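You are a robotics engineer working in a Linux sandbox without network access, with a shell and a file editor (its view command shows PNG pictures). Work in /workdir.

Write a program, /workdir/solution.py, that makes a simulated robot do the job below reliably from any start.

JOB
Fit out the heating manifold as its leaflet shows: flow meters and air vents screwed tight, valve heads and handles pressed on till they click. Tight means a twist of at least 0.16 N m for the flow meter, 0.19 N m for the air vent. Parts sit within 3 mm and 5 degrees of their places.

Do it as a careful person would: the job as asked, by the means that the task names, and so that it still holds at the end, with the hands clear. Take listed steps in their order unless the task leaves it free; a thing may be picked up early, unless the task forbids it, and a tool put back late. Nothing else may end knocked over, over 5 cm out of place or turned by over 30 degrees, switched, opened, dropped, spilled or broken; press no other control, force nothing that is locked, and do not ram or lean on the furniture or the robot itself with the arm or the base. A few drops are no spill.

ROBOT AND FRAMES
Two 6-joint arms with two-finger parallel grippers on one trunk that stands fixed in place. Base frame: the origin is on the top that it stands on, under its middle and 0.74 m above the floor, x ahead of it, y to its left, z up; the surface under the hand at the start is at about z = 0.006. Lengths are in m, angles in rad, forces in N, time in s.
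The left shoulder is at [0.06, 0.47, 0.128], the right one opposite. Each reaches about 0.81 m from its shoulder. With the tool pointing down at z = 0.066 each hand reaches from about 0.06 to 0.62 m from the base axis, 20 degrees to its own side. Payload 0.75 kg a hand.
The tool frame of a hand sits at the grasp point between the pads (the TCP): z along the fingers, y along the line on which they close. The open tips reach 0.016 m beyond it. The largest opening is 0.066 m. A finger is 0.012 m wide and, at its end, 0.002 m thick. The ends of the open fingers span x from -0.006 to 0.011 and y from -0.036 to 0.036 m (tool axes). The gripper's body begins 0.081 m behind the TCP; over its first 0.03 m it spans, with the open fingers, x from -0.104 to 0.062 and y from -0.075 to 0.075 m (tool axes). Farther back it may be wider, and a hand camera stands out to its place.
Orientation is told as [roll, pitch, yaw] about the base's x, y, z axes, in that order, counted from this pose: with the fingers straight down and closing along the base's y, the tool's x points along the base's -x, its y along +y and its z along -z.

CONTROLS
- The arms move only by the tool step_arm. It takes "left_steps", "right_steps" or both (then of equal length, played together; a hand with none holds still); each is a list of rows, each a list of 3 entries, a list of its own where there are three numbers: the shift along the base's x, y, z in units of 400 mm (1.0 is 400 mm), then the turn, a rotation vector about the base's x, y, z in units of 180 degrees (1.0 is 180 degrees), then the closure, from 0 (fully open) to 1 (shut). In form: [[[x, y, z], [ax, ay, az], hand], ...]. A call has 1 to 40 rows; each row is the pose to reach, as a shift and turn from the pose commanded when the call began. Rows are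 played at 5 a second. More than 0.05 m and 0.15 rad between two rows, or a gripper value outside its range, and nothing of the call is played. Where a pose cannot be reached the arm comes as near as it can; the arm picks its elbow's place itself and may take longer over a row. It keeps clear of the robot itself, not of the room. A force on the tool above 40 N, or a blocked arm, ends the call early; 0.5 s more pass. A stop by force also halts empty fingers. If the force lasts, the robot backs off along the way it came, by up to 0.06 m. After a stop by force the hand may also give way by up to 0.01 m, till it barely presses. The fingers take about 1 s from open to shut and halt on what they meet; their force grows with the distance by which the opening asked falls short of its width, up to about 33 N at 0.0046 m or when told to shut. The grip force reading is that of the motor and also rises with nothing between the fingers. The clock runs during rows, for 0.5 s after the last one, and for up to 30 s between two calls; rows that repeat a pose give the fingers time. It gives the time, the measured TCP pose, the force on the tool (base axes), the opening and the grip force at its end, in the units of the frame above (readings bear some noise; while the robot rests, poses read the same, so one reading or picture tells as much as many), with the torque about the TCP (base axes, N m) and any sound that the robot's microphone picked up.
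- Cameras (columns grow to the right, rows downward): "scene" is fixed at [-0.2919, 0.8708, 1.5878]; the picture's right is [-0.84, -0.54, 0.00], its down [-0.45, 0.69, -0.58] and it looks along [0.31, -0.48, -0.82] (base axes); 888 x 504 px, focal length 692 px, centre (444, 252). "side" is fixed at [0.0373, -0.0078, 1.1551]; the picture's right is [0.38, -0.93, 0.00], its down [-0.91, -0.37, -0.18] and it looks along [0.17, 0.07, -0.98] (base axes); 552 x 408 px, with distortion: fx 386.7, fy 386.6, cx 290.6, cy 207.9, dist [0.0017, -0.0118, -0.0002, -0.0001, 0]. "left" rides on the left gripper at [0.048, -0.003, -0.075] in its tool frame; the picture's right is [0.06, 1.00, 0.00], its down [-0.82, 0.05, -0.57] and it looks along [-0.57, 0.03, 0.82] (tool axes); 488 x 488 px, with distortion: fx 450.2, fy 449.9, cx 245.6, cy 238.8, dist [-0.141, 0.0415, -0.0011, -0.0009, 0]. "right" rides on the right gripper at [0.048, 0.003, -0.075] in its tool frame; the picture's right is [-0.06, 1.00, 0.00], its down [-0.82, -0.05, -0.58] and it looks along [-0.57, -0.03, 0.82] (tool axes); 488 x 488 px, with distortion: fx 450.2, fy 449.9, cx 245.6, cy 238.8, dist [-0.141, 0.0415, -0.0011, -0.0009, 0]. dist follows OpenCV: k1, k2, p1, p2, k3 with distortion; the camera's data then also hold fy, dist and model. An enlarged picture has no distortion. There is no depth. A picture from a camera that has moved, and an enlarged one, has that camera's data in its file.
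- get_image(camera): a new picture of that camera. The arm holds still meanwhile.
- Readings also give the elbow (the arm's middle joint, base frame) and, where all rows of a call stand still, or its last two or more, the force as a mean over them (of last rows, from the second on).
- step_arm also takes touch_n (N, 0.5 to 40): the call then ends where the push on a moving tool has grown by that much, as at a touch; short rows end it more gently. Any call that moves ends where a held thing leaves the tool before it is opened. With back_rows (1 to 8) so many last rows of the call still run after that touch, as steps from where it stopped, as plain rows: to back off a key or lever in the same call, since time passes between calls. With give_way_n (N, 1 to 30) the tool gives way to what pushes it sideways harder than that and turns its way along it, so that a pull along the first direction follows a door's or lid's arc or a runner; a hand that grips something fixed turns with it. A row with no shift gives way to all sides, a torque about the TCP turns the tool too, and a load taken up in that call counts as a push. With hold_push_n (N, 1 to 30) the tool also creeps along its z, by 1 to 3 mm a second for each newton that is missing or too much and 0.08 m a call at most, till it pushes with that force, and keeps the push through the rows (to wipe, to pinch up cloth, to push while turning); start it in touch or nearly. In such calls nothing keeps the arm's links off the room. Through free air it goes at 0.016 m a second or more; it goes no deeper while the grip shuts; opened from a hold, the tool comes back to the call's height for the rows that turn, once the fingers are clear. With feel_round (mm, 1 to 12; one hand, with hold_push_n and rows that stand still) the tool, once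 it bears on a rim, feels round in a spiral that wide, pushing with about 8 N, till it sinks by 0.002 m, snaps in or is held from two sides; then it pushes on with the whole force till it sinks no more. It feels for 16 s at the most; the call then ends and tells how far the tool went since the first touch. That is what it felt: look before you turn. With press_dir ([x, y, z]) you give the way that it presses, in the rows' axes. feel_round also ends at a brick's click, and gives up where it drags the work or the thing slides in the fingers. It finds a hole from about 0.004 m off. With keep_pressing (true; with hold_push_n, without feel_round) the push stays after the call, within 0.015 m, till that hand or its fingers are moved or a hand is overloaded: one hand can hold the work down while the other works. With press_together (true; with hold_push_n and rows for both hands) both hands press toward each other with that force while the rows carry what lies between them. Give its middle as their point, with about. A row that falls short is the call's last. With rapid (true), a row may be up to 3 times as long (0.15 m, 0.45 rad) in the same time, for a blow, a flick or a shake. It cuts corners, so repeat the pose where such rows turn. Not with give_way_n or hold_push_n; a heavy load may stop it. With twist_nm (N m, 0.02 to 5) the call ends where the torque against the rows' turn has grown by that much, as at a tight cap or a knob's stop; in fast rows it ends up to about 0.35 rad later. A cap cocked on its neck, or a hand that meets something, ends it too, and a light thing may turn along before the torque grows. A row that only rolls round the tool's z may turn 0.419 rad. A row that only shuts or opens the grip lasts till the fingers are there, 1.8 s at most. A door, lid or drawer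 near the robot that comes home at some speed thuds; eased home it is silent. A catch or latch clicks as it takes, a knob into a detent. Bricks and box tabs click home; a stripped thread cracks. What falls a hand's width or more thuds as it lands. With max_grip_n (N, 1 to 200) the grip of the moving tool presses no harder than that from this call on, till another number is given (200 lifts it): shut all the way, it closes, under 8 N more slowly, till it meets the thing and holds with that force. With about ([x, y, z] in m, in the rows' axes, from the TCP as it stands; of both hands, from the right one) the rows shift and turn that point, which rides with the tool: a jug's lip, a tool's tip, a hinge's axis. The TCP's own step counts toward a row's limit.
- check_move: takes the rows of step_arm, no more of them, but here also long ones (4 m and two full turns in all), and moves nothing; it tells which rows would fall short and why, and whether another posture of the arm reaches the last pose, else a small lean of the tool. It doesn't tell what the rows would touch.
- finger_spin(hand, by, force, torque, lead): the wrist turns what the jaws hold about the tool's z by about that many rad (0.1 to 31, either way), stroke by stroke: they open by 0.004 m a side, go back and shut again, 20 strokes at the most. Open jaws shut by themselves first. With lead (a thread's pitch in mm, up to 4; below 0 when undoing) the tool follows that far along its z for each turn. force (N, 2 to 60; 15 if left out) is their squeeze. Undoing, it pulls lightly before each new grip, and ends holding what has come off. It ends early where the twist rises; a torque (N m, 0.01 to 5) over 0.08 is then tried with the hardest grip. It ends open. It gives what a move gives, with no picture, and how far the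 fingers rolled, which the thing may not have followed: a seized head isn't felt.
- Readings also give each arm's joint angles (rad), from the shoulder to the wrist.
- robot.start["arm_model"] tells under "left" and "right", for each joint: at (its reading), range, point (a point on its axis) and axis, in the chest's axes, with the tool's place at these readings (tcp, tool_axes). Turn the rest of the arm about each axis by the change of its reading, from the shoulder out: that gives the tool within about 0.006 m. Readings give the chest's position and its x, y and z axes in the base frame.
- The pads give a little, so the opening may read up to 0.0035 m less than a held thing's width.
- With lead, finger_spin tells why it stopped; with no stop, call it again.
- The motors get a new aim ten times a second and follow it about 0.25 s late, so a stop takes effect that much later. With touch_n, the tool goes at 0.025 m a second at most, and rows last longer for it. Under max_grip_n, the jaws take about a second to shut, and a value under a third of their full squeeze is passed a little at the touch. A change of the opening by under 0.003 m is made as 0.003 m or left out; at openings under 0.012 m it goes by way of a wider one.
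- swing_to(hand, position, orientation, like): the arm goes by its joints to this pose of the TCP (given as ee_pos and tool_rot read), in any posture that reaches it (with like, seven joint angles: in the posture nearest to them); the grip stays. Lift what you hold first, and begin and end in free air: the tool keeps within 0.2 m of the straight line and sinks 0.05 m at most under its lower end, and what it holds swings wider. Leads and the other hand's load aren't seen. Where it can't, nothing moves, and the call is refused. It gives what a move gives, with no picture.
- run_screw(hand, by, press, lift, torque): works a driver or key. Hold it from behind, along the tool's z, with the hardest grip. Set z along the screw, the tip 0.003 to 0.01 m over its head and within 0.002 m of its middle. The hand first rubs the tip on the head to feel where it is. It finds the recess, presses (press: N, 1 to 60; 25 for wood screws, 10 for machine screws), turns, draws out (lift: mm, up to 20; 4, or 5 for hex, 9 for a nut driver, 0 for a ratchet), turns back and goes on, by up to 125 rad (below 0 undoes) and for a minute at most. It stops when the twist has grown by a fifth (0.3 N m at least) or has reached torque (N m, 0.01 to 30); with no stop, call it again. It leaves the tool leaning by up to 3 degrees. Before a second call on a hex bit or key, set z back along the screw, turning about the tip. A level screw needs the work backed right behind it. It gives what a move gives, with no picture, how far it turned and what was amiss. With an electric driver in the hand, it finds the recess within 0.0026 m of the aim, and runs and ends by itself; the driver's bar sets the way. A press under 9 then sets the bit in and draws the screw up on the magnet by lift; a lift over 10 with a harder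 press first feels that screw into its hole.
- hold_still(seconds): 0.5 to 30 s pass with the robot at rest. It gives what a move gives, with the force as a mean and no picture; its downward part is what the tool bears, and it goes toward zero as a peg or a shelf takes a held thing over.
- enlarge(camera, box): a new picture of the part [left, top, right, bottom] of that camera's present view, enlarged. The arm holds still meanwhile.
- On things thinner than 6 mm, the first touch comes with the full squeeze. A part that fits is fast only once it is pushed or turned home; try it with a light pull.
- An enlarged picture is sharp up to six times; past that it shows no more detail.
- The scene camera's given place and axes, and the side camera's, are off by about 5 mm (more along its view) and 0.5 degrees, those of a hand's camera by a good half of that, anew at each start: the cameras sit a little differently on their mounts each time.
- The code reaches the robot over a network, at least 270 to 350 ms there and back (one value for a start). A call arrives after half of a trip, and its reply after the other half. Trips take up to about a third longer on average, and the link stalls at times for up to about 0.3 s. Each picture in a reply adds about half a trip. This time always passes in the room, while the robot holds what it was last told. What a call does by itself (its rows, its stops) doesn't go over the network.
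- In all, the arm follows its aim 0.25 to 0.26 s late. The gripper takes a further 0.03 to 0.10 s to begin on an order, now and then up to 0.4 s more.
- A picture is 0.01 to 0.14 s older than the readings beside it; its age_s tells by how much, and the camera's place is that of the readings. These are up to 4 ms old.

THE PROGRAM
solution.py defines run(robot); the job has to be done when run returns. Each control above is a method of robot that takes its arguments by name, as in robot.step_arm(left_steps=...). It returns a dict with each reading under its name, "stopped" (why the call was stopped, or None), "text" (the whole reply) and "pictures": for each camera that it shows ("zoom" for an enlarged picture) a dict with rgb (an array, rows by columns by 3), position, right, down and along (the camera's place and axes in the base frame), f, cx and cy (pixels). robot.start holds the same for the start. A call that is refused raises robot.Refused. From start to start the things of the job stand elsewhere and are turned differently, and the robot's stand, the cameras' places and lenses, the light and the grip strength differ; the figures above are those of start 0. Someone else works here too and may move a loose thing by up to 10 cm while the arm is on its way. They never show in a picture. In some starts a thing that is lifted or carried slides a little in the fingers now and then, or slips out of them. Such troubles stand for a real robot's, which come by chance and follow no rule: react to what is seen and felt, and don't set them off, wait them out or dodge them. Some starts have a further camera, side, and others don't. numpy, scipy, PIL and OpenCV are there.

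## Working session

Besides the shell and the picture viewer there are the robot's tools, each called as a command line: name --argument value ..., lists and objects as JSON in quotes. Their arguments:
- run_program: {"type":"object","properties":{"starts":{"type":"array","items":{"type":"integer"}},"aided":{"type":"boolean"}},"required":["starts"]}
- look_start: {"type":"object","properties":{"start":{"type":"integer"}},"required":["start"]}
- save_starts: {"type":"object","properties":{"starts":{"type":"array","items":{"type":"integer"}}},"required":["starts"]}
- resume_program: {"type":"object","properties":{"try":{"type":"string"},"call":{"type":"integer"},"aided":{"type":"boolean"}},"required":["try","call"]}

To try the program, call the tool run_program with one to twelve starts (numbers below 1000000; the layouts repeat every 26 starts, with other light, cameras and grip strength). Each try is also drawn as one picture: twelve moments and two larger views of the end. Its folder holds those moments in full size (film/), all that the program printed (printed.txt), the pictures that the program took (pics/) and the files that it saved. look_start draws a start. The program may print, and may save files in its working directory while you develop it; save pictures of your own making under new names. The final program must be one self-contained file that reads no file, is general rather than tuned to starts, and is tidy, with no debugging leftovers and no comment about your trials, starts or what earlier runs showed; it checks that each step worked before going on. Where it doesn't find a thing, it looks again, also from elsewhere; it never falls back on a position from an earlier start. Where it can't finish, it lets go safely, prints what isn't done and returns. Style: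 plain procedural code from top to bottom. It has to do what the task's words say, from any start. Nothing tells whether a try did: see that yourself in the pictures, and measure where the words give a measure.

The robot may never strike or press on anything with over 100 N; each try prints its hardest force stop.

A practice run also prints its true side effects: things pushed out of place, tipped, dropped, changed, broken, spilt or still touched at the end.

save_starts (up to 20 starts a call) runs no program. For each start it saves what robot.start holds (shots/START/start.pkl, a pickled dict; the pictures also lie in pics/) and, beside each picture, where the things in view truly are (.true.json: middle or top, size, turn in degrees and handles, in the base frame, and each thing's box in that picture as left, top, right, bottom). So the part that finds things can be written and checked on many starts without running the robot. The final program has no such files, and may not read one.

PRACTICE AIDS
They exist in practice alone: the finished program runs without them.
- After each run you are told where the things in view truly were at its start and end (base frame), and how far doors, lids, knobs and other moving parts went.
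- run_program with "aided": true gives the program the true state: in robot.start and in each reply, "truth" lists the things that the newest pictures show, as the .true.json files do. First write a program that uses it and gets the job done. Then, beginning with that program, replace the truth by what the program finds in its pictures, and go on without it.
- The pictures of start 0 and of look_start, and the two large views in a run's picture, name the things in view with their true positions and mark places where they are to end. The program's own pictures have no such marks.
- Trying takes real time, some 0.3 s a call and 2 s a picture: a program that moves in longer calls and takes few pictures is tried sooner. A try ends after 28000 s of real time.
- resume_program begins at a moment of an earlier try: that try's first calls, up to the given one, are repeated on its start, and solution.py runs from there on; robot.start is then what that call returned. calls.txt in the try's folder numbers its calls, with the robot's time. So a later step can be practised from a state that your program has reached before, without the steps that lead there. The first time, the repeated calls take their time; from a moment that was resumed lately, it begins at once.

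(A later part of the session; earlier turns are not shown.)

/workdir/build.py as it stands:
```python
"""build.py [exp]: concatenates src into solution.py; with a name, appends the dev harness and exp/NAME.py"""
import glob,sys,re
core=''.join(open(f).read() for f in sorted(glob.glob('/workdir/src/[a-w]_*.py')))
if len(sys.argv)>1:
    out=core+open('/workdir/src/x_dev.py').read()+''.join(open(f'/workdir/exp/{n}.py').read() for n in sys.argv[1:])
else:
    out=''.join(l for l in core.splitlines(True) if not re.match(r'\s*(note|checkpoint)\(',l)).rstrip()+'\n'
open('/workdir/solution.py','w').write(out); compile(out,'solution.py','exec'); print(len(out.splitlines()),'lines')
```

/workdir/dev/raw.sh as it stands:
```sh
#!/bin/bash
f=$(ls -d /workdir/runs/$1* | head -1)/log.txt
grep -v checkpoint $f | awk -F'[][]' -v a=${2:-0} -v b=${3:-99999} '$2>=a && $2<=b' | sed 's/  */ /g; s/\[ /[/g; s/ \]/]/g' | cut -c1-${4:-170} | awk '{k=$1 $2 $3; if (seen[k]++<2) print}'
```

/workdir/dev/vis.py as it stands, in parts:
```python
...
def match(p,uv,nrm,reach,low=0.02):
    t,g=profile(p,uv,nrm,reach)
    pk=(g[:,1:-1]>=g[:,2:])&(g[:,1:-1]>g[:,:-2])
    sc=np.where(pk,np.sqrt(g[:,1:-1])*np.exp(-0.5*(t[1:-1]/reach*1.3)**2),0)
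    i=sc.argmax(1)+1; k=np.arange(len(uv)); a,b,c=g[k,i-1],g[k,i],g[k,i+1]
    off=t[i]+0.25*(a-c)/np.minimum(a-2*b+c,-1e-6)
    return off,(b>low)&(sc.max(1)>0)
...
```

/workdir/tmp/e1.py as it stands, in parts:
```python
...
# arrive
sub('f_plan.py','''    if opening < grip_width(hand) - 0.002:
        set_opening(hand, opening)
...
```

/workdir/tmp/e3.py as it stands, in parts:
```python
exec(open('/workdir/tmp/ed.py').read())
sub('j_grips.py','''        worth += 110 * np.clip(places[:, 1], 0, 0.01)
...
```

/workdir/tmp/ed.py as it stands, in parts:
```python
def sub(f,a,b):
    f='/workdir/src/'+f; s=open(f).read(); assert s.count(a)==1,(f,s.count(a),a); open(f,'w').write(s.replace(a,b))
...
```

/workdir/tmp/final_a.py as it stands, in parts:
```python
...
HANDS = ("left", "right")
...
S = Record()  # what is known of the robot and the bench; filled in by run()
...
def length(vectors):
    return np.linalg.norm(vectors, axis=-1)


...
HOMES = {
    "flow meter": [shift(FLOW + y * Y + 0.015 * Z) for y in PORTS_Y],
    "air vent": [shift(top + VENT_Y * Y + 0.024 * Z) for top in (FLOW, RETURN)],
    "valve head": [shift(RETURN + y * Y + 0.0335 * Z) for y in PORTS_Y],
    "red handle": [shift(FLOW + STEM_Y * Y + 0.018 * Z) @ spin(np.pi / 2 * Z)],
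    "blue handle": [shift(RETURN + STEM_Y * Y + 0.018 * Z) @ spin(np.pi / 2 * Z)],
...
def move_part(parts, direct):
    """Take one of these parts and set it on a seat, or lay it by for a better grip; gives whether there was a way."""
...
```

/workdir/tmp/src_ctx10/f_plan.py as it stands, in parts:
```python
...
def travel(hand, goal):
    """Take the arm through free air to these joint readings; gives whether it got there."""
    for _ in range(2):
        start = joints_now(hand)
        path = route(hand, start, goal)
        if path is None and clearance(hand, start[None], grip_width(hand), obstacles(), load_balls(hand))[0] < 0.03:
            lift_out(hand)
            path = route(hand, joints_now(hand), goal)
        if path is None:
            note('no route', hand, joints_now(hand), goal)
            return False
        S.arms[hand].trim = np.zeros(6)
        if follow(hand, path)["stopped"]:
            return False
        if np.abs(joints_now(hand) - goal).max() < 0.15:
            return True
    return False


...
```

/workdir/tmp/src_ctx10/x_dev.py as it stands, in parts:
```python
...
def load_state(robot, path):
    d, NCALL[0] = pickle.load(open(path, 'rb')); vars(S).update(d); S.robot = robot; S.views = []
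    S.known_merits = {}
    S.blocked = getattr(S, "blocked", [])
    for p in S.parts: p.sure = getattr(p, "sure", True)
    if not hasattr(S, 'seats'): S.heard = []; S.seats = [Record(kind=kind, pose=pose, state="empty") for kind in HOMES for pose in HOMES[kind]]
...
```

View /workdir/tmp/a.png

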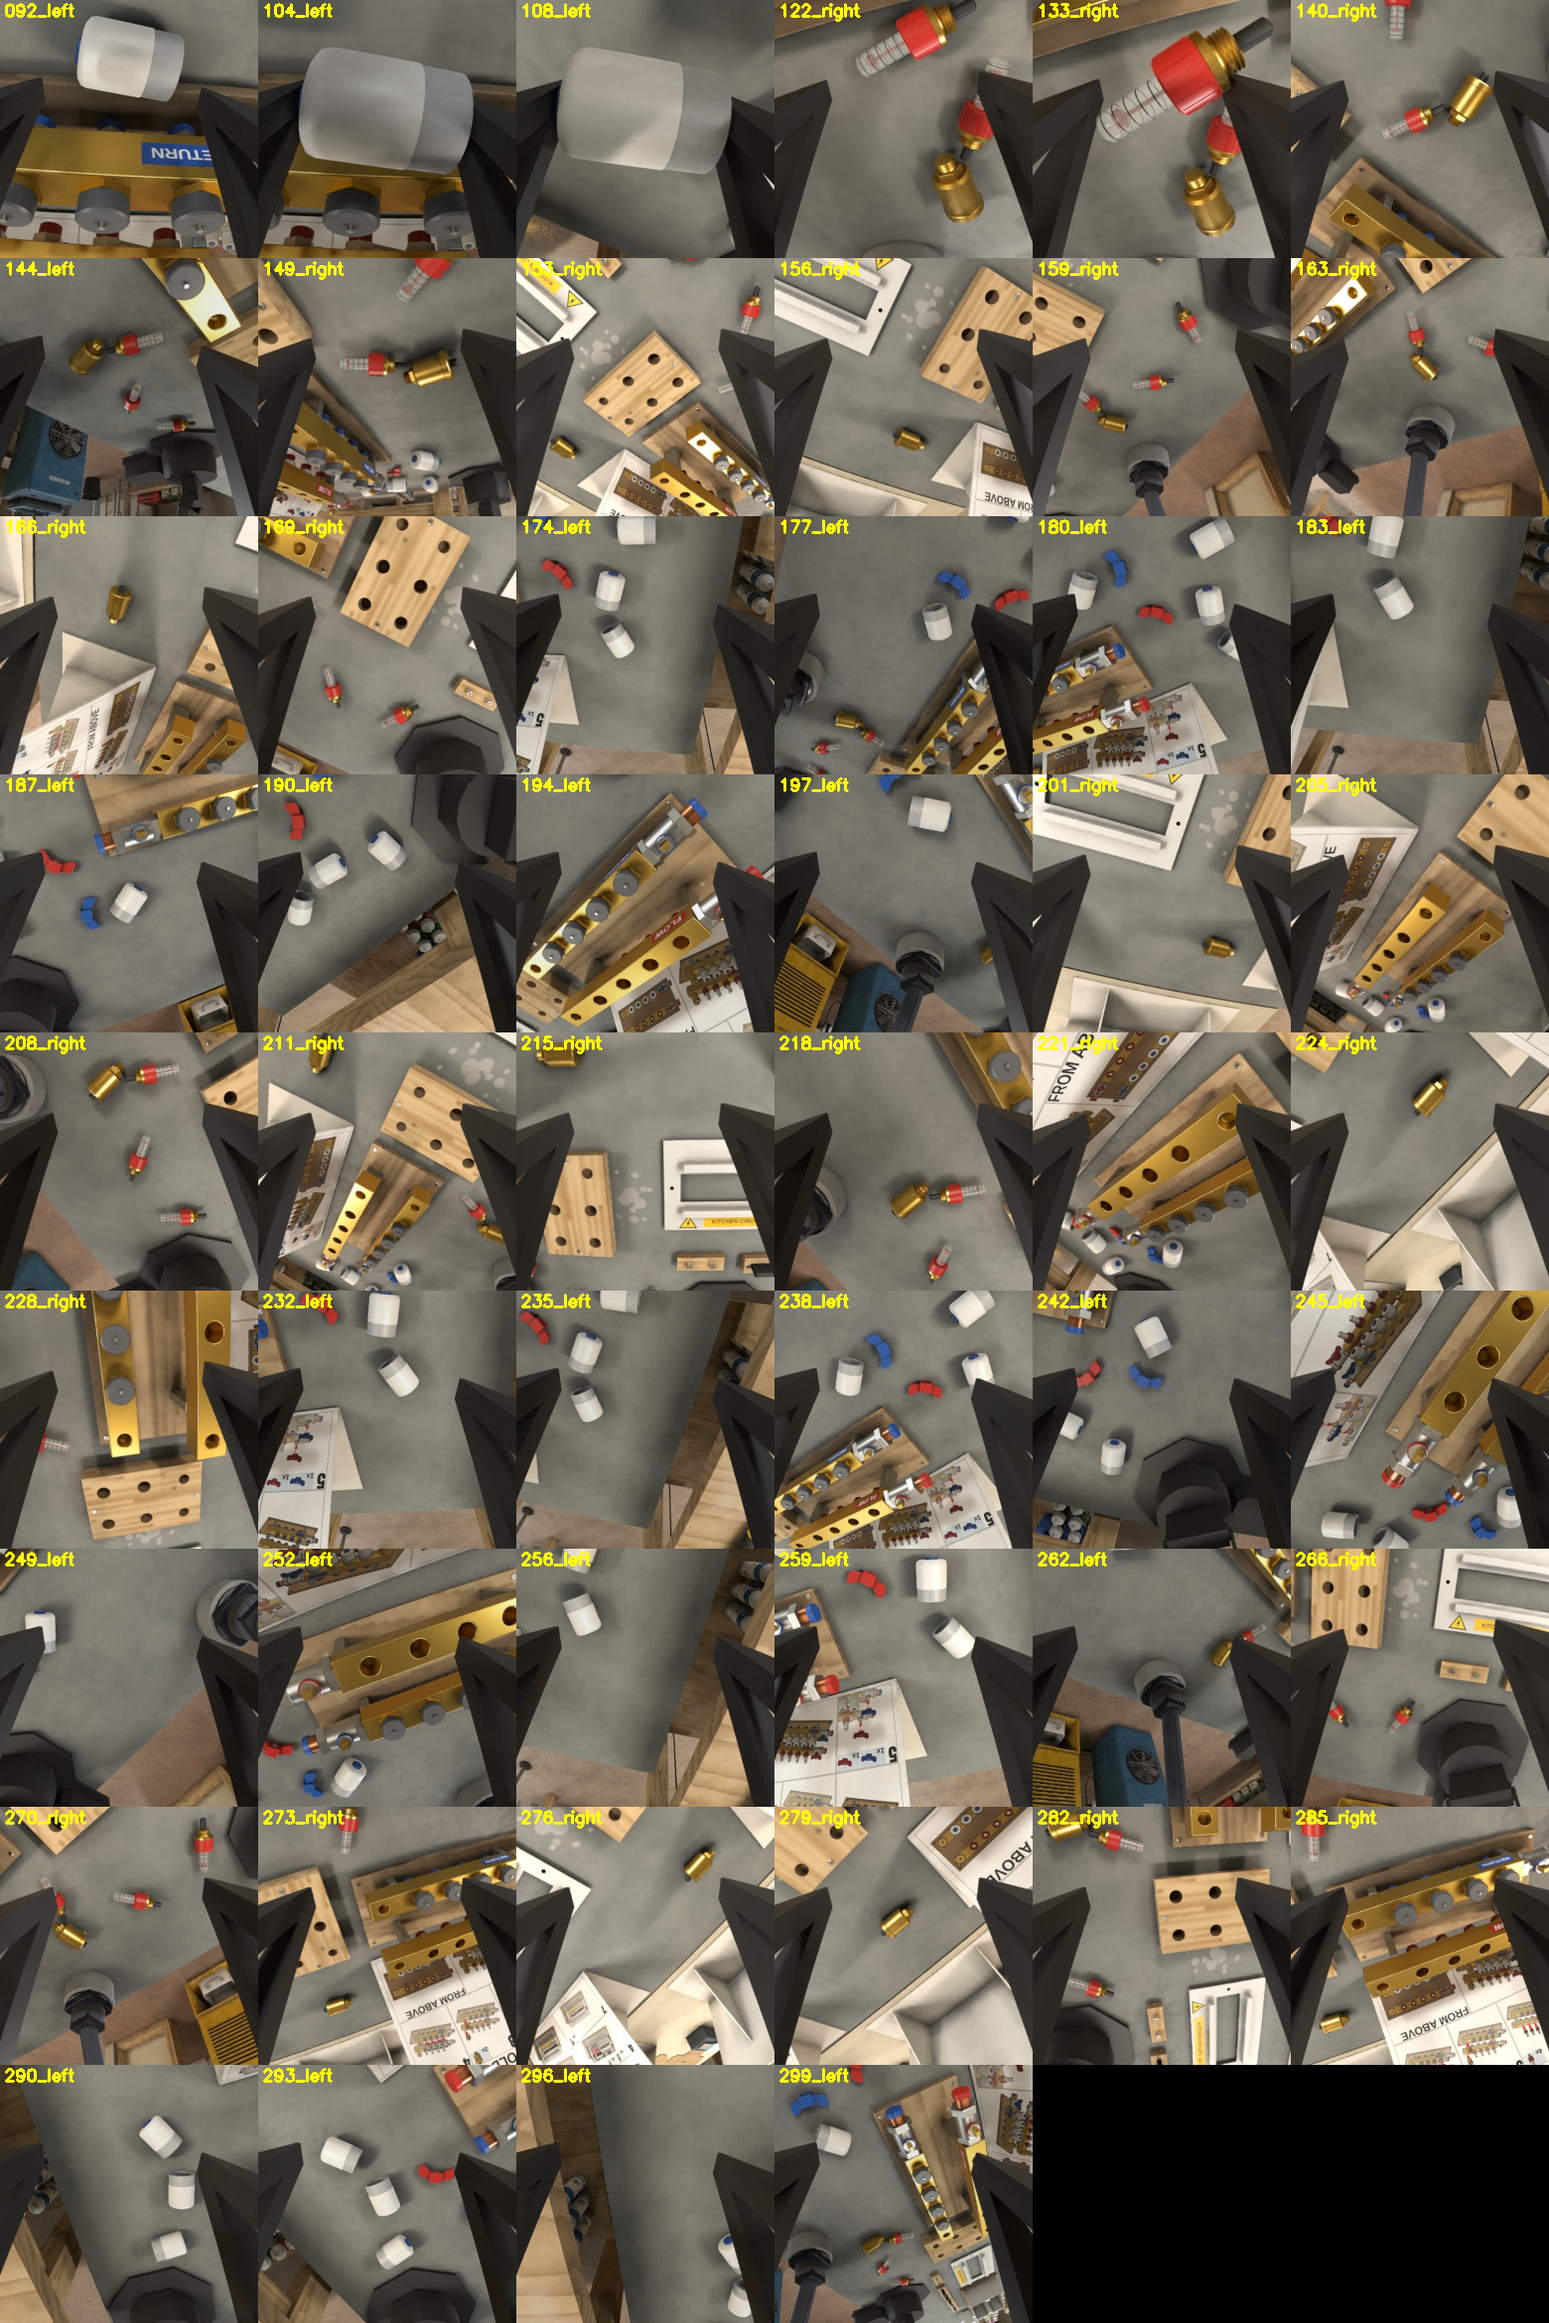

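```bash
cd /workdir && cat > tmp/p13.py <<'EOF'
import glob,re,sys,numpy as np
def vec(s): return np.array([float(x) for x in s.split()])
rows=[]
for f in sorted(glob.glob('/workdir/runs/04[0-8]*/log.txt')):
    L=open(f).read().splitlines(); how=None
    for i,l in enumerate(L):
        m=re.match(r'\[(\d+)\] (pinch|choose) (\w+ \w+) \[(.*?)\]',l)
        if m: how=(m[2],m[3],vec(m[4]),i,l)
        if re.match(r'\[\d+\] lost',l) and how:
            seg=L[how[3]:i]
            if any('] lost' in s for s in seg): continue
            looks=sum('] in hand' in s for s in seg)
            steps=[s for s in seg if '> step_arm' in s]
            st=[s for s in steps if 'held thing left' in s] or steps[-1:]
            p=vec(re.search(r'p=\[(.*?)\]',st[0])[1]); row=re.search(r'in row (\d+)',st[0]); n=re.search(r"_steps': (\d+)",st[0])[1]
            fo=None
            for s in L[i:i+400]:
                m=re.match(r'\[(\d+)\] found '+how[1]+r' \[(.*?)\]',s)
                if m: fo=vec(m[2]); break
                if re.match(r'\[\d+\] (pinch|choose)',s): break
            w=[re.search(r'w=(\S+)',s)[1] for s in seg if 'ff=' in s and float(re.search(r'ff=(\S+)',s)[1])>20]
            print(f.split('/')[-2].replace('_start','/'),re.match(r'\[(\d+)',l)[1],how[0][:5],how[1].split()[1],'looks',looks,'row',row and row[1],'/',n,'at',p.round().astype(int),'moved',int(np.linalg.norm((p-how[2])[:2])),'went',None if fo is None else (fo-p)[:2].round().astype(int),'w',w[:1],w[-3:-1])
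EOF
python3 tmp/p13.py | sed "s/  */ /g; s/'//g"
```

```text
040/59 106 pinch vent looks 0 row 6 / 11 at [ -3 -59 114] moved 11 went [10 24] w [0.0313] [0.0, 0.0]
040/59 140 pinch vent looks 0 row 6 / 14 at [ -3 -39 93] moved 8 went [166 -23] w [0.0307] [0.0, 0.0]
040/66 87 pinch vent looks 0 row 2 / 2 at [ 99 -215 51] moved 9 went [-12 22] w [0.0074] [0.0, 0.0]
040/73 578 choos vent looks 1 row 28 / 28 at [ -46 -144 155] moved 89 went [-279 20] w [0.0308] [0.0308, 0.0]
040/74 524 choos vent looks 0 row 7 / 11 at [-200 -197 59] moved 2 went [-6 -1] w [0.0304] [0.0, 0.0]
040/74 1010 pinch handle looks 0 row 7 / 14 at [-228 321 78] moved 39 went [ 24 -21] w [0.0179] [0.0, 0.0]
043/102 81 choos vent looks 1 row 6 / 24 at [105 8 249] moved 14 went [-8 83] w [0.0306] [0.0306, 0.0]
043/102 470 pinch meter looks 1 row 6 / 22 at [-139 -248 94] moved 44 went [10 -9] w [0.0536] [0.0536, 0.0]
046/2002 334 choos meter looks 0 row 7 / 11 at [-117 -139 68] moved 10 went [ 1 -11] w [0.0245] [0.0, 0.0]
046/3004 729 choos vent looks 1 row 7 / 33 at [-207 -184 75] moved 115 went [-20 42] w [0.0306] [0.0306, 0.0]
046/3006 85 pinch vent looks 1 row 6 / 24 at [ -73 -201 140] moved 107 went [74 15] w [0.0517] [0.0517, 0.0]
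046/3006 189 pinch vent looks 0 row 5 / 11 at [ 4 27 75] moved 6 went [-1 -6] w [0.0489] [0.0, 0.0]
046/3006 681 pinch vent looks 0 row 2 / 2 at [ 3 26 58] moved 3 went [-4 2] w [0.0472] [0.0472, 0.0]
046/3006 706 pinch vent looks 0 row 7 / 14 at [ 7 38 98] moved 13 went [ -3 -12] w [0.0301] [0.0, 0.0]
046/3006 728 pinch vent looks 0 row 10 / 15 at [-1 45 99] moved 19 went [ 21 -12] w [0.0307] [0.0, 0.0]
046/3006 750 pinch vent looks 0 row 10 / 15 at [ -4 50 114] moved 29 went [36 23] w [0.0293] [0.0, 0.0]
047/2002 84 choos head looks 1 row 4 / 16 at [129 108 157] moved 8 went [ -17 -104] w [0.0385] [0.0385, 0.0]
047/2004 157 choos meter looks 2 row None / 10 at [ 122 -334 89] moved 191 went [ 1 -6] w [0.0245] [0.0, 0.0]
047/3004 129 pinch vent looks 1 row 21 / 27 at [-182 -204 116] moved 182 went [-44 -70] w [0.0468] [0.0468, 0.0]
047/3004 152 pinch vent looks 1 row 7 / 21 at [ 100 -146 179] moved 67 went [-72 -42] w [0.0513] [0.0513, 0.0513]
047/3004 204 pinch vent looks 0 row 1 / 1 at [ 29 -157 40] moved 31 went [ 1 -31] w [0.0558] [0.0, 0.0]
047/3004 223 pinch vent looks 0 row 1 / 1 at [ 34 -157 36] moved 31 went [ -2 -24] w [0.0522] [0.0, 0.0]
047/3006 147 choos meter looks 1 row 22 / 22 at [-64 276 68] moved 310 went [24 8] w [0.0244] [0.0244, 0.0]
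047/3006 317 choos meter looks 1 row 10 / 39 at [-99 267 138] moved 61 went [-8 34] w [0.0244] [0.0244, 0.0]
047/3006 746 choos vent looks 0 row 7 / 11 at [-183 -199 62] moved 2 went [-7 -2] w [0.0305] [0.0, 0.0]
047/3006 913 choos head looks 0 row 11 / 11 at [ 46 269 80] moved 20 went [10 -4] w [0.0385] [0.0385]
047/4006 91 pinch vent looks 0 row 5 / 15 at [ 0 -38 66] moved 10 went [12 0] w [0.0473] [0.0, 0.0]
047/4006 144 pinch vent looks 0 row 8 / 11 at [-12 -39 116] moved 23 went [ 4 -15] w [0.031] [0.0306, 0.0]
047/4009 161 pinch meter looks 1 row 6 / 19 at [126 92 192] moved 106 went [ 4 -28] w [0.018] [0.018, 0.018]
048/3001 771 choos head looks 0 row 6 / 11 at [-195 172 58] moved 6 went [ 0 18] w [0.0384] [0.0, 0.0]
048/3004 129 pinch vent looks 0 row 6 / 11 at [ -5 -190 77] moved 7 went [-3 9] w [0.0417] [0.0, 0.0]
048/3004 150 pinch vent looks 1 row 19 / 19 at [-193 -77 72] moved 313 went [-31 -61] w [0.0495] [0.0495, 0.0]
048/3004 220 choos meter looks 1 row 6 / 38 at [-255 -244 83] moved 181 went [-20 47] w [0.0243] [0.0243, 0.0]
048/4002 1202 choos handle looks 1 row 6 / 29 at [-126 302 87] moved 90 went [82 22] w [0.0152] [0.0152, 0.0]
048/4005 489 choos meter looks 1 row 10 / 21 at [-163 182 116] moved 252 went [-76 -49] w [0.0244] [0.0244, 0.0]
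048/4010 150 pinch vent looks 0 row 5 / 11 at [108 -47 41] moved 42 went [-15 -52] w [0.0224] [0.0, 0.0]
```

```bash
cd /workdir && cat exp/probe2.py | head -40; for x in "047_start3004 100 131" "047_start4009 135 163" "046_start3006 64 87"; do set -- $x; echo == $1; dev/raw.sh $1 $2 $3 150 | grep -E "pinch|max_grip|in hand|lay by|lost|STOPPED|at grasp|tight" ; done
```

```text
def run(robot):
    load_state(robot,'/workdir/runs/040_start73/states/0629.pkl')
    JOINT_HIGH[0]=1.9
    for hand in HANDS[::-1]:
        park(HANDS[hand=='left'])
        for q0 in (1.2,1.4,1.55,1.7,1.85):
            q=np.array([q0,-0.3,1.9,0,1.3,0.0])
            try:
                ok=travel(hand,q)
                print(hand,q0,ok,np.round(joints_now(hand),2),S.last['stopped'],[l for l in S.last['text'].split('\n') if 'reach' in l or 'short' in l])
            except robot.Refused as e: print(hand,q0,e)
== 047_start3004
[101] in hand 0.29 393 d [-0. 0.3 -1.6] [0. 0. 0.5] at [-99.2 51.4 74.6] [7.2 -56.8]
[102] lay by [-20. 280. 20.] [0.87 0.5 0.] 6.12
[104] in hand 0.25 390 d [0.4 0.2 -1.6] [0.5 -0.1 0.4] at [-21.4 280.1 66.1] [50. 27.9]
[109] > step_arm {'left_steps': 5, 'touch_n': 3} p=[-19.9 279.9 25.2] F=[-1.2, 0.0, 1.3] T=[0.02, -0.19, 0.02] w=0.0525 ff=30.1 STOPPED stopped in row
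[112] pinch air vent [-1. -183. 17.] right 3.02 [-2. -175. 37.] [-1. 0. 0. 0. 0.72 -0.7] 0.044 0.06
[122] at grasp [-0.1 0.4 -0.7]
[123] > step_arm {'right_steps': 1, 'max_grip_n': 200} p=[-0.6 -172.7 37.] F=[-2.9, -1.5, 2.0] T=[0.0, -0.05, -0.01] w=0.0468 ff=29.8 
[127] in hand 0.45 390 d [0. 0.1 0.4] [-1.1 0.1 1.3] at [10.1 -186. 70.9] [-56.8 -6.]
[128] > step_arm {'right_steps': 27} p=[-182.4 -204.5 116.3] F=[1.2, 0.7, -0.4] T=[-0.08, 0.07, 0.0] w=0.0 ff=23.7 STOPPED stopped in row 21 (right ha
[129] lost ['thud, thud']
== 047_start4009
[138] > step_arm {'left_steps': 5, 'touch_n': 3} p=[-161.3 200.2 24.] F=[-0.2, -1.8, 1.3] T=[-0.08, -0.08, -0.01] w=0.0245 ff=33.2 STOPPED stopped in 
[141] pinch flow meter [118. -14. 13.] left 2.19 [128. -5. 27.] [-0.17 -0.98 0. 0.29 -0.05 -0.96] 0.03 0.064
[151] > step_arm {'left_steps': 7, 'touch_n': 8} p=[126.4 -3.1 27.8] F=[-2.1, 3.5, -1.9] T=[0.05, 0.05, 0.03] w=0.0645 ff=0.0 STOPPED stopped in row 5
[154] at grasp [2.6 0.8 -2.9]
[155] > step_arm {'left_steps': 1, 'max_grip_n': 200} p=[128.3 -6.1 30.3] F=[2.1, -3.0, 9.6] T=[0.23, 0.79, -0.17] w=0.018 ff=33.6 
[159] in hand 0.15 245 d [12.4 -0.5 -7.] [-2.9 -0.4 -2.4] at [123.4 -10.8 68.] [-13.7 -55.5]
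[160] > step_arm {'left_steps': 19} p=[125.5 92.5 192.4] F=[-1.5, 1.2, -0.6] T=[-0.03, -0.04, 0.01] w=0.0 ff=18.3 STOPPED stopped in row 6 (left hand)
[161] lost ['thud']
== 046_start3006
[70] pinch air vent [1. -123. 30.] right 2.21 [2. -124. 38.] [0. 1. 0. 0.12 0. -0.99] 0.055 0.066
[78] at grasp [-0.4 0.4 -0.5]
[79] > step_arm {'right_steps': 1, 'max_grip_n': 200} p=[3.2 -124.1 36.] F=[-1.6, -0.1, 4.1] T=[0.06, -0.04, -0.05] w=0.0517 ff=32.8 
[83] in hand 0.31 595 d [-13.1 -0.1 -5.8] [-10.4 -6. 0.3] at [14.1 -126.7 89.] [-27.8 -49.3]
[84] > step_arm {'right_steps': 24} p=[-73. -201.3 140.1] F=[-0.7, -1.0, -0.6] T=[0.04, 0.0, 0.02] w=0.0 ff=22.5 STOPPED stopped in row 6 (right hand)
[85] lost []
```

```bash
cd /workdir && cat > dev/pinch.py <<'EOF'
"""pinch.py RUN CALL x y force stride: resume experiment on one pinch"""
import sys,glob,subprocess
open('/workdir/exp/pinch.py','w').write(f'''
CASES={{}}
import glob,re
def run(robot):
    best=None
    for run,call in {sys.argv[3:]!r} and [a.split(':') for a in {sys.argv[3:]!r}]:
        path=f'/workdir/runs/{{run}}/states/{{int(call):04d}}.pkl'
        d,_=pickle.load(open(path,'rb'))
        e=sum(np.abs(np.array(d['last'][h+'_ee_pos'])-robot.start[h+'_ee_pos']).sum() for h in HANDS)+0.001*abs(d['last']['t']-robot.start['t'])
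        if best is None or e<best[0]: best=(e,path,run,call)
    e,path,run,call=best
    load_state(robot,path)
    for seat,pose in zip(S.seats,sum(HOMES.values(),[])): seat.pose=pose
    line=[l for l in open(f'/workdir/runs/{{run}}/log.txt') if l.startswith(f'[{{int(call)}}] pinch')][-1]
    p=np.array([float(x) for x in re.findall(r'\\[(.*?)\\]',line)[1].split()])/1000
    part=min(S.parts,key=lambda q:length(q.pose[:3,3]-p)); part.failures=max(part.failures-1,0)
    global set_opening, follow
    so,fo=set_opening,follow
    def set_opening(hand,opening,**k):
        if 'max_grip_n' in k: k['max_grip_n']={sys.argv[1]}
        so(hand,opening,**k)
    def follow(hand,path,stride=0.04,**k):
        return fo(hand,path,min(stride,{sys.argv[2]}) if S.arms[hand].held else stride,**k)
    move_part([part],False)
''')
subprocess.run(['python3','/workdir/build.py','pinch'])
EOF
python3 dev/pinch.py 12 0.04 047_start3004:112 047_start4009:141 046_start3006:70 048_start3004:133
```

```text
2216 lines
```

resume_program --try "047_start3004" --call 112

```text
start 3004: the program ran to its end; ended at 306 s after 17 calls; force stops 0; side effects: none; picture: runs/053_start3004/film.png
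truly, at the start (base frame, m): flow meter middle [0.218, -0.233, 0.013], turned 68.0 degrees; flow meter middle [0.246, -0.129, 0.013], turned -117.0 degrees; flow meter middle [0.462, -0.144, 0.013], turned -166.0 degrees; flow meter middle [0.088, -0.211, 0.013], turned -123.0 degrees; air vent middle [0.343, -0.188, 0.016], turned -83.0 degrees; air vent middle [0.434, -0.219, 0.017], turned 92.0 degrees; valve head middle [0.235, 0.158, 0.02], turned 171.0 degrees; valve head middle [0.161, 0.294, 0.02], turned -39.0 degrees; valve head middle [0.233, 0.415, 0.02], turned 9.0 degrees; valve head middle [0.247, 0.043, 0.02], turned 98.0 degrees; valve handle middle [0.159, 0.15, 0.008], turned 127.0 degrees; valve handle middle [0.332, 0.366, 0.008], turned 71.0 degrees; manifold leaflet middle [0.621, -0.008, 0.133], turned -90.0 degrees; consumer unit cover middle [0.355, -0.53, 0.013], turned -90.0 degrees
truly, at the end (base frame, m): flow meter middle [0.218, -0.233, 0.013], turned 68.0 degrees; flow meter middle [0.246, -0.129, 0.013], turned -117.0 degrees; flow meter middle [0.462, -0.144, 0.013], turned -166.0 degrees; flow meter middle [0.088, -0.211, 0.013], turned -123.0 degrees; air vent middle [0.168, -0.184, 0.017], turned 82.0 degrees; air vent middle [0.434, -0.219, 0.017], turned 92.0 degrees; valve head middle [0.235, 0.158, 0.02], turned 171.0 degrees; valve head middle [0.161, 0.294, 0.02], turned -39.0 degrees; valve head middle [0.233, 0.415, 0.02], turned 9.0 degrees; valve head middle [0.32, 0.285, 0.02], turned 116.0 degrees; valve handle middle [0.159, 0.15, 0.008], turned 127.0 degrees; valve handle middle [0.332, 0.366, 0.008], turned 71.0 degrees; cable grommet middle [0.21, -0.58, 0.023], turned -90.0 degrees; consumer unit cover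 middle [0.355, -0.53, 0.013], turned -90.0 degrees; cable grommet middle [0.21, -0.64, 0.023], turned -90.0 degrees
The air vent slipped out of the fingers; looking for it.
```

resume_program --try "048_start3004" --call 133

```text
start 3004: the program ran to its end; ended at 360 s after 25 calls; force stops 0; side effects: none; picture: runs/054_start3004/film.png
truly, at the start (base frame, m): flow meter middle [0.218, -0.233, 0.013], turned 68.0 degrees; flow meter middle [0.246, -0.129, 0.013], turned -117.0 degrees; flow meter middle [0.462, -0.144, 0.013], turned -166.0 degrees; flow meter middle [0.088, -0.211, 0.013], turned -123.0 degrees; air vent middle [0.343, -0.188, 0.016], turned -83.0 degrees; air vent middle [0.434, -0.219, 0.017], turned 92.0 degrees; valve head middle [0.235, 0.158, 0.02], turned 171.0 degrees; valve head middle [0.161, 0.294, 0.02], turned -39.0 degrees; valve head middle [0.233, 0.415, 0.02], turned 9.0 degrees; valve head middle [0.247, 0.043, 0.02], turned 98.0 degrees; valve handle middle [0.159, 0.15, 0.008], turned 127.0 degrees; valve handle middle [0.332, 0.366, 0.008], turned 71.0 degrees; manifold leaflet middle [0.621, -0.008, 0.133], turned -90.0 degrees; consumer unit cover middle [0.355, -0.53, 0.013], turned -90.0 degrees
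truly, at the end (base frame, m): flow meter middle [0.218, -0.233, 0.013], turned 68.0 degrees; flow meter middle [0.246, -0.129, 0.013], turned -117.0 degrees; flow meter middle [0.462, -0.144, 0.013], turned -166.0 degrees; flow meter middle [0.088, -0.211, 0.013], turned -123.0 degrees; air vent middle [0.337, -0.186, 0.017], turned -83.0 degrees; air vent middle [0.166, -0.205, 0.016], turned 95.0 degrees; valve head middle [0.235, 0.158, 0.02], turned 171.0 degrees; valve head middle [0.161, 0.294, 0.02], turned -39.0 degrees; valve head middle [0.233, 0.415, 0.02], turned 9.0 degrees; valve head middle [0.321, 0.288, 0.02], turned 115.0 degrees; valve handle middle [0.159, 0.15, 0.008], turned 127.0 degrees; valve handle middle [0.332, 0.366, 0.008], turned 71.0 degrees; consumer unit cover middle [0.355, -0.53, 0.013], turned -90.0 degrees; cable grommet middle [0.21, -0.58, 0.023], turned -90.0 degrees; cable grommet middle [0.21, -0.64, 0.023], turned -90.0 degrees
```

resume_program --try "046_start3006" --call 70

```text
start 3006: the program ran to its end; ended at 214 s after 15 calls; force stops 0; side effects: none; picture: runs/055_start3006/film.png
truly, at the start (base frame, m): flow meter middle [0.193, -0.136, 0.013], turned 168.0 degrees; flow meter middle [0.435, -0.043, 0.016], turned 31.0 degrees; flow meter middle [0.476, 0.03, 0.013], turned 25.0 degrees; flow meter middle [0.31, -0.36, 0.013], turned 141.0 degrees; air vent middle [0.352, 0.027, 0.029], turned -42.0 degrees; air vent middle [0.346, -0.129, 0.029], turned 59.0 degrees; valve head middle [0.393, 0.243, 0.02], turned -42.0 degrees; valve head middle [0.25, 0.402, 0.02], turned -157.0 degrees; valve head middle [0.086, 0.206, 0.02], turned 20.0 degrees; valve head middle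 [0.539, 0.294, 0.02], turned 169.0 degrees; valve handle middle [0.164, 0.05, 0.008], turned -65.0 degrees; valve handle middle [0.192, 0.173, 0.008], turned -121.0 degrees; manifold leaflet middle [0.614, 0.005, 0.133], turned -90.0 degrees
truly, at the end (base frame, m): flow meter middle [0.193, -0.136, 0.013], turned 168.0 degrees; flow meter middle [0.435, -0.043, 0.016], turned 31.0 degrees; flow meter middle [0.476, 0.03, 0.013], turned 25.0 degrees; flow meter middle [0.31, -0.36, 0.013], turned 141.0 degrees; air vent middle [0.352, 0.027, 0.029], turned -42.0 degrees; air vent middle [0.312, -0.195, 0.016], turned 87.0 degrees; valve head middle [0.393, 0.243, 0.02], turned -42.0 degrees; valve head middle [0.25, 0.402, 0.02], turned -157.0 degrees; valve head middle [0.086, 0.206, 0.02], turned 20.0 degrees; valve head middle [0.539, 0.294, 0.02], turned 169.0 degrees; valve handle middle [0.164, 0.05, 0.008], turned -65.0 degrees; valve handle middle [0.192, 0.173, 0.008], turned -121.0 degrees; cover screw middle [0.215, -0.455, 0.016], turned -90.0 degrees; cover screw middle [0.215, -0.495, 0.016], turned -90.0 degrees; consumer unit cover middle [0.355, -0.53, 0.013], turned -90.0 degrees; cable grommet middle [0.21, -0.58, 0.023], turned -90.0 degrees
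The air vent slipped out of the fingers; looking for it.
```

```bash
cd /workdir && for r in 053 054 055; do echo == $r; dev/raw.sh $r 0 999 170 | tail -n +7 | grep -v "hold_still\|get_image" | sed 's/F=.*w=/w=/' ; done
```

```text
== 053
[117] close 0.62 335 2.24 18.7 [0.5 0.6 -0.5] [0. -0.2 0.1]
[118] > step_arm {'right_steps': 1} p=[4.4 -192.9 102.1] w=0.0561 ff=0.0 
[119] > step_arm {'right_steps': 8, 'touch_n': 10} p=[0.7 -188.5 56.6] w=0.0561 ff=0.0 
[120] > step_arm {'right_steps': 1} p=[-0.3 -188.7 54.7] w=0.0561 ff=0.1 
[121] > step_arm {'right_steps': 1} p=[0.1 -188.3 52.8] w=0.0561 ff=0.0 
[122] > step_arm {'right_steps': 5, 'touch_n': 8} p=[0.3 -187.2 43.6] w=0.0561 ff=0.1 
[122] at grasp [0.3 1.4 -1.1]
[123] > step_arm {'right_steps': 1, 'max_grip_n': 12} p=[-1.2 -186.8 41.5] w=0.042 ff=11.2 
[124] > step_arm {'right_steps': 2} p=[-2.6 -187.6 41.7] w=0.042 ff=11.4 
[125] > step_arm {'right_steps': 11, 'touch_n': 22} p=[-3.5 -187.8 96.] w=0.042 ff=10.9 
[127] in hand 0.38 484 d [-3.5 0.3 14.2] [2.8 -0.3 2.1] at [-2.3 -185.3 57.3] [-57.1 -3.3]
[128] > step_arm {'right_steps': 30} p=[-177.8 -199.3 86.8] w=0.0195 ff=0.0 STOPPED stopped in row 30 (right hand): the held thin
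[129] > swing_to {'hand': 'right'} p=[-178. -199.8 86.8] w=0.0 ff=12.6 
[129] lost []
== 054
[138] > step_arm {'right_steps': 1} p=[82.5 -225.2 88.3] w=0.0597 ff=0.1 
[139] > step_arm {'right_steps': 9, 'touch_n': 10} p=[90.6 -217.4 38.9] w=0.0597 ff=0.0 
[140] > step_arm {'right_steps': 1} p=[87.9 -216.7 35.] w=0.0597 ff=0.0 
[141] > step_arm {'right_steps': 1} p=[88.4 -216. 32.9] w=0.0597 ff=0.0 
[142] > step_arm {'right_steps': 5, 'touch_n': 8} p=[89.5 -214.7 22.5] w=0.0597 ff=0.1 
[142] at grasp [1.5 0.5 0.9]
[143] > step_arm {'right_steps': 1, 'max_grip_n': 12} p=[89.3 -214.8 21.7] w=0.0501 ff=10.8 
[144] > step_arm {'right_steps': 1} p=[88.7 -215.2 21.9] w=0.0501 ff=11.0 
[145] > step_arm {'right_steps': 11, 'touch_n': 22} p=[102.9 -200.6 68.] w=0.0501 ff=10.7 
[147] in hand 0.32 572 d [-0.5 0.4 0.6] [-1.4 -1.2 0.6] at [103.2 -196.8 62.] [0. -57.3]
[148] > step_arm {'right_steps': 24} p=[-174.2 -197.6 69.4] w=0.0498 ff=10.0 
[148] lay by [-180. -200. 16.] [1. -0. 0.] 6.03
[150] in hand 0.3 573 d [1. 0.4 -0.9] [0.7 0.3 1.1] at [-177.6 -200.1 63.5] [57.3 -1.4]
[151] > step_arm {'right_steps': 1} p=[-174.4 -197.9 66.9] w=0.0498 ff=10.1 
[152] > step_arm {'right_steps': 7, 'touch_n': 5} p=[-173.9 -197.3 35.8] w=0.0498 ff=9.3 
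[153] > step_arm {'right_steps': 1} p=[-175.9 -198.5 28.2] w=0.0498 ff=10.5 
[154] > step_arm {'right_steps': 1} p=[-176.1 -198. 23.8] w=0.0498 ff=10.2 
[155] > step_arm {'right_steps': 5, 'touch_n': 3} p=[-176.6 -197.9 20.7] w=0.0498 ff=9.8 STOPPED stopped in row 3 (right hand):
[156] > swing_to {'hand': 'right'} p=[-176.5 -197.5 20.6] w=0.0498 ff=10.0 
[156] laid [-0.2 1. -2.2]
[157] > step_arm {'right_steps': 1} p=[-177. -197.2 20.5] w=0.0606 ff=0.0 
[158] > step_arm {'right_steps': 8} p=[-172.5 -199. 54.5] w=0.0618 ff=0.1 
== 055
[75] > step_arm {'right_steps': 8, 'touch_n': 10} p=[0.7 -121.2 47.2] w=0.0659 ff=0.2 
[76] > step_arm {'right_steps': 1} p=[1.1 -124.2 44.2] w=0.0659 ff=0.0 
[77] > step_arm {'right_steps': 1} p=[1.5 -124.3 42.3] w=0.0659 ff=0.0 
[78] > step_arm {'right_steps': 5, 'touch_n': 8} p=[4. -123.6 33.2] w=0.0659 ff=0.0 
[78] at grasp [-0.7 0.4 -0.3]
[79] > step_arm {'right_steps': 1, 'max_grip_n': 12} p=[4.1 -125. 31.3] w=0.0522 ff=10.0 
[80] > step_arm {'right_steps': 2} p=[4. -126.7 31.8] w=0.0522 ff=9.6 
[81] > step_arm {'right_steps': 11, 'touch_n': 22} p=[4.2 -127.9 84.6] w=0.0522 ff=9.9 
[83] in hand 0.3 642 d [-11.6 -0.2 -3.2] [-6. -3.5 1.] at [13.3 -127.7 85.9] [-29.2 -49.1]
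[84] > step_arm {'right_steps': 24} p=[-72.2 -202.2 135.1] w=0.0221 ff=0.1 STOPPED stopped in row 6 (right hand): the held thing l
[85] > swing_to {'hand': 'right'} p=[-72.5 -202.3 135.1] w=0.0034 ff=0.0 
[85] lost []
```

```bash
cd /workdir && python3 dev/pinch.py 200 0.014 047_start3004:112 047_start4009:141 046_start3006:70 048_start3004:133
```

```text
2216 lines
```

resume_program --try "048_start3004" --call 133

```text
start 3004: the program ran to its end; ended at 371 s after 29 calls; force stops 0; side effects: none; picture: runs/056_start3004/film.png
truly, at the start (base frame, m): flow meter middle [0.218, -0.233, 0.013], turned 68.0 degrees; flow meter middle [0.246, -0.129, 0.013], turned -117.0 degrees; flow meter middle [0.462, -0.144, 0.013], turned -166.0 degrees; flow meter middle [0.088, -0.211, 0.013], turned -123.0 degrees; air vent middle [0.343, -0.188, 0.016], turned -83.0 degrees; air vent middle [0.434, -0.219, 0.017], turned 92.0 degrees; valve head middle [0.235, 0.158, 0.02], turned 171.0 degrees; valve head middle [0.161, 0.294, 0.02], turned -39.0 degrees; valve head middle [0.233, 0.415, 0.02], turned 9.0 degrees; valve head middle [0.247, 0.043, 0.02], turned 98.0 degrees; valve handle middle [0.159, 0.15, 0.008], turned 127.0 degrees; valve handle middle [0.332, 0.366, 0.008], turned 71.0 degrees; manifold leaflet middle [0.621, -0.008, 0.133], turned -90.0 degrees; consumer unit cover middle [0.355, -0.53, 0.013], turned -90.0 degrees
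truly, at the end (base frame, m): flow meter middle [0.218, -0.233, 0.013], turned 68.0 degrees; flow meter middle [0.246, -0.129, 0.013], turned -117.0 degrees; flow meter middle [0.462, -0.144, 0.013], turned -166.0 degrees; flow meter middle [0.088, -0.211, 0.013], turned -123.0 degrees; air vent middle [0.337, -0.186, 0.017], turned -83.0 degrees; air vent middle [0.143, -0.082, 0.017], turned 66.0 degrees; valve head middle [0.235, 0.158, 0.02], turned 171.0 degrees; valve head middle [0.161, 0.294, 0.02], turned -39.0 degrees; valve head middle [0.233, 0.415, 0.02], turned 9.0 degrees; valve head middle [0.321, 0.288, 0.02], turned 115.0 degrees; valve handle middle [0.159, 0.15, 0.008], turned 127.0 degrees; valve handle middle [0.332, 0.366, 0.008], turned 71.0 degrees; cover screw middle [0.215, -0.495, 0.016], turned -90.0 degrees
```

resume_program --try "046_start3006" --call 70

```text
start 3006: the program ran to its end; ended at 234 s after 25 calls; force stops 0; side effects: none; picture: runs/057_start3006/film.png
truly, at the start (base frame, m): flow meter middle [0.193, -0.136, 0.013], turned 168.0 degrees; flow meter middle [0.435, -0.043, 0.016], turned 31.0 degrees; flow meter middle [0.476, 0.03, 0.013], turned 25.0 degrees; flow meter middle [0.31, -0.36, 0.013], turned 141.0 degrees; air vent middle [0.352, 0.027, 0.029], turned -42.0 degrees; air vent middle [0.346, -0.129, 0.029], turned 59.0 degrees; valve head middle [0.393, 0.243, 0.02], turned -42.0 degrees; valve head middle [0.25, 0.402, 0.02], turned -157.0 degrees; valve head middle [0.086, 0.206, 0.02], turned 20.0 degrees; valve head middle [0.539, 0.294, 0.02], turned 169.0 degrees; valve handle middle [0.164, 0.05, 0.008], turned -65.0 degrees; valve handle middle [0.192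, 0.173, 0.008], turned -121.0 degrees; manifold leaflet middle [0.614, 0.005, 0.133], turned -90.0 degrees
truly, at the end (base frame, m): flow meter middle [0.193, -0.136, 0.013], turned 168.0 degrees; flow meter middle [0.435, -0.043, 0.016], turned 31.0 degrees; flow meter middle [0.476, 0.03, 0.013], turned 25.0 degrees; flow meter middle [0.31, -0.36, 0.013], turned 141.0 degrees; air vent middle [0.352, 0.027, 0.029], turned -42.0 degrees; air vent middle [0.159, -0.201, 0.016], turned 89.0 degrees; valve head middle [0.393, 0.243, 0.02], turned -42.0 degrees; valve head middle [0.25, 0.402, 0.02], turned -157.0 degrees; valve head middle [0.086, 0.206, 0.02], turned 20.0 degrees; valve head middle [0.539, 0.294, 0.02], turned 169.0 degrees; valve handle middle [0.164, 0.05, 0.008], turned -65.0 degrees; valve handle middle [0.192, 0.173, 0.008], turned -121.0 degrees; cover screw middle [0.215, -0.455, 0.016], turned -90.0 degrees; cover screw middle [0.215, -0.495, 0.016], turned -90.0 degrees; consumer unit cover middle [0.355, -0.53, 0.013], turned -90.0 degrees; cable grommet middle [0.21, -0.58, 0.023], turned -90.0 degrees
```

```bash
cd /workdir && for r in 056 057; do echo == $r; dev/raw.sh $r 0 999 170 | grep -A30 max_grip | grep -v "hold_still\|get_image" | sed 's/F=.*w=/w=/' | head -12; done
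```

```text
== 056
[146] > step_arm {'right_steps': 1, 'max_grip_n': 200} p=[92.9 -213.8 24.2] w=0.0495 ff=30.0 
[147] > step_arm {'right_steps': 1} p=[92.6 -213.5 24.4] w=0.0495 ff=29.8 
[148] > step_arm {'right_steps': 11, 'touch_n': 22} p=[109.5 -202.1 65.] w=0.0495 ff=29.9 
[150] in hand 0.24 573 d [-3.8 0.2 4.4] [1.9 1.6 -0.3] at [110.9 -197.7 54.3] [-1.1 -57.1]
[151] > step_arm {'right_steps': 40} p=[-178.2 -32.9 150.7] w=0.0495 ff=29.8 
[152] > step_arm {'right_steps': 9} p=[-193.5 -75.8 70.] w=0.0495 ff=30.2 
[152] lay by [-200. -80. 16.] [0.87 -0.5 0.] 6.08
[154] in hand 0.23 569 d [-2.9 0.4 -0.7] [0.4 0.4 -0.1] at [-197.5 -77. 63.1] [49.4 -29.]
[155] > step_arm {'right_steps': 1} p=[-193. -75.3 68.1] w=0.0495 ff=29.7 
[156] > step_arm {'right_steps': 7, 'touch_n': 5} p=[-193.8 -75.6 37.8] w=0.0495 ff=30.1 
[157] > step_arm {'right_steps': 2} p=[-196.9 -75.6 29.3] w=0.0495 ff=29.9 
[158] > step_arm {'right_steps': 1} p=[-197.5 -75.7 24.6] w=0.0495 ff=30.0 
== 057
[79] > step_arm {'right_steps': 1, 'max_grip_n': 200} p=[4.1 -124.5 33.1] w=0.0512 ff=33.1 
[80] > step_arm {'right_steps': 2} p=[3.9 -125.8 34.8] w=0.0512 ff=32.7 
[81] > step_arm {'right_steps': 11, 'touch_n': 22} p=[3.9 -126.4 85.5] w=0.0512 ff=32.9 
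[83] in hand 0.24 604 d [-0.1 -0.1 -1.7] [-5.8 -3.3 0.7] at [1.5 -126.3 82.4] [-29.1 -49.2]
[84] > step_arm {'right_steps': 32} p=[-179.2 -198.7 66.8] w=0.0493 ff=32.6 
[84] lay by [-180. -200. 16.] [1. -0. 0.] 6.08
[86] in hand 0.25 592 d [-4.1 0.3 9.5] [-6.1 -3.5 -0.3] at [-181.3 -197.7 52.5] [56.9 0.2]
[87] > step_arm {'right_steps': 1} p=[-178.4 -197.6 65.5] w=0.0493 ff=33.0 
[88] > step_arm {'right_steps': 7, 'touch_n': 5} p=[-178.4 -196.9 35.6] w=0.0493 ff=32.9 
[89] > step_arm {'right_steps': 2} p=[-181.2 -195.9 26.5] w=0.0493 ff=32.5 
[90] > step_arm {'right_steps': 2} p=[-182.6 -197.4 27.3] w=0.0493 ff=32.6 
[91] > step_arm {'right_steps': 2} p=[-182.3 -197.4 24.7] w=0.0493 ff=33.0 
```

```bash
cd /workdir && python3 - <<'EOF'
exec(open('/workdir/tmp/ed.py').read())
sub('f_plan.py', '''    """Take the arm through free air to these joint readings; gives whether it got there."""''',
 '''    """Take the arm through free air to these joint readings, gently if it carries a part; gives whether it got there."""''')
sub('f_plan.py', '''        if follow(hand, path)["stopped"]:''', '''        if follow(hand, path, 0.015 if S.arms[hand].held else 0.04)["stopped"]:''')
sub('f_plan.py', '''Take the arm through free air to these joint readings, gently if it carries a part; gives whether it got there.''',
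 '''Take the arm through free air to these joint readings, gently if it is loaded; gives whether it got there.''')
EOF
python3 build.py && awk 'length>120' solution.py; python3 build.py full
```

```text
2084 lines
2192 lines
```

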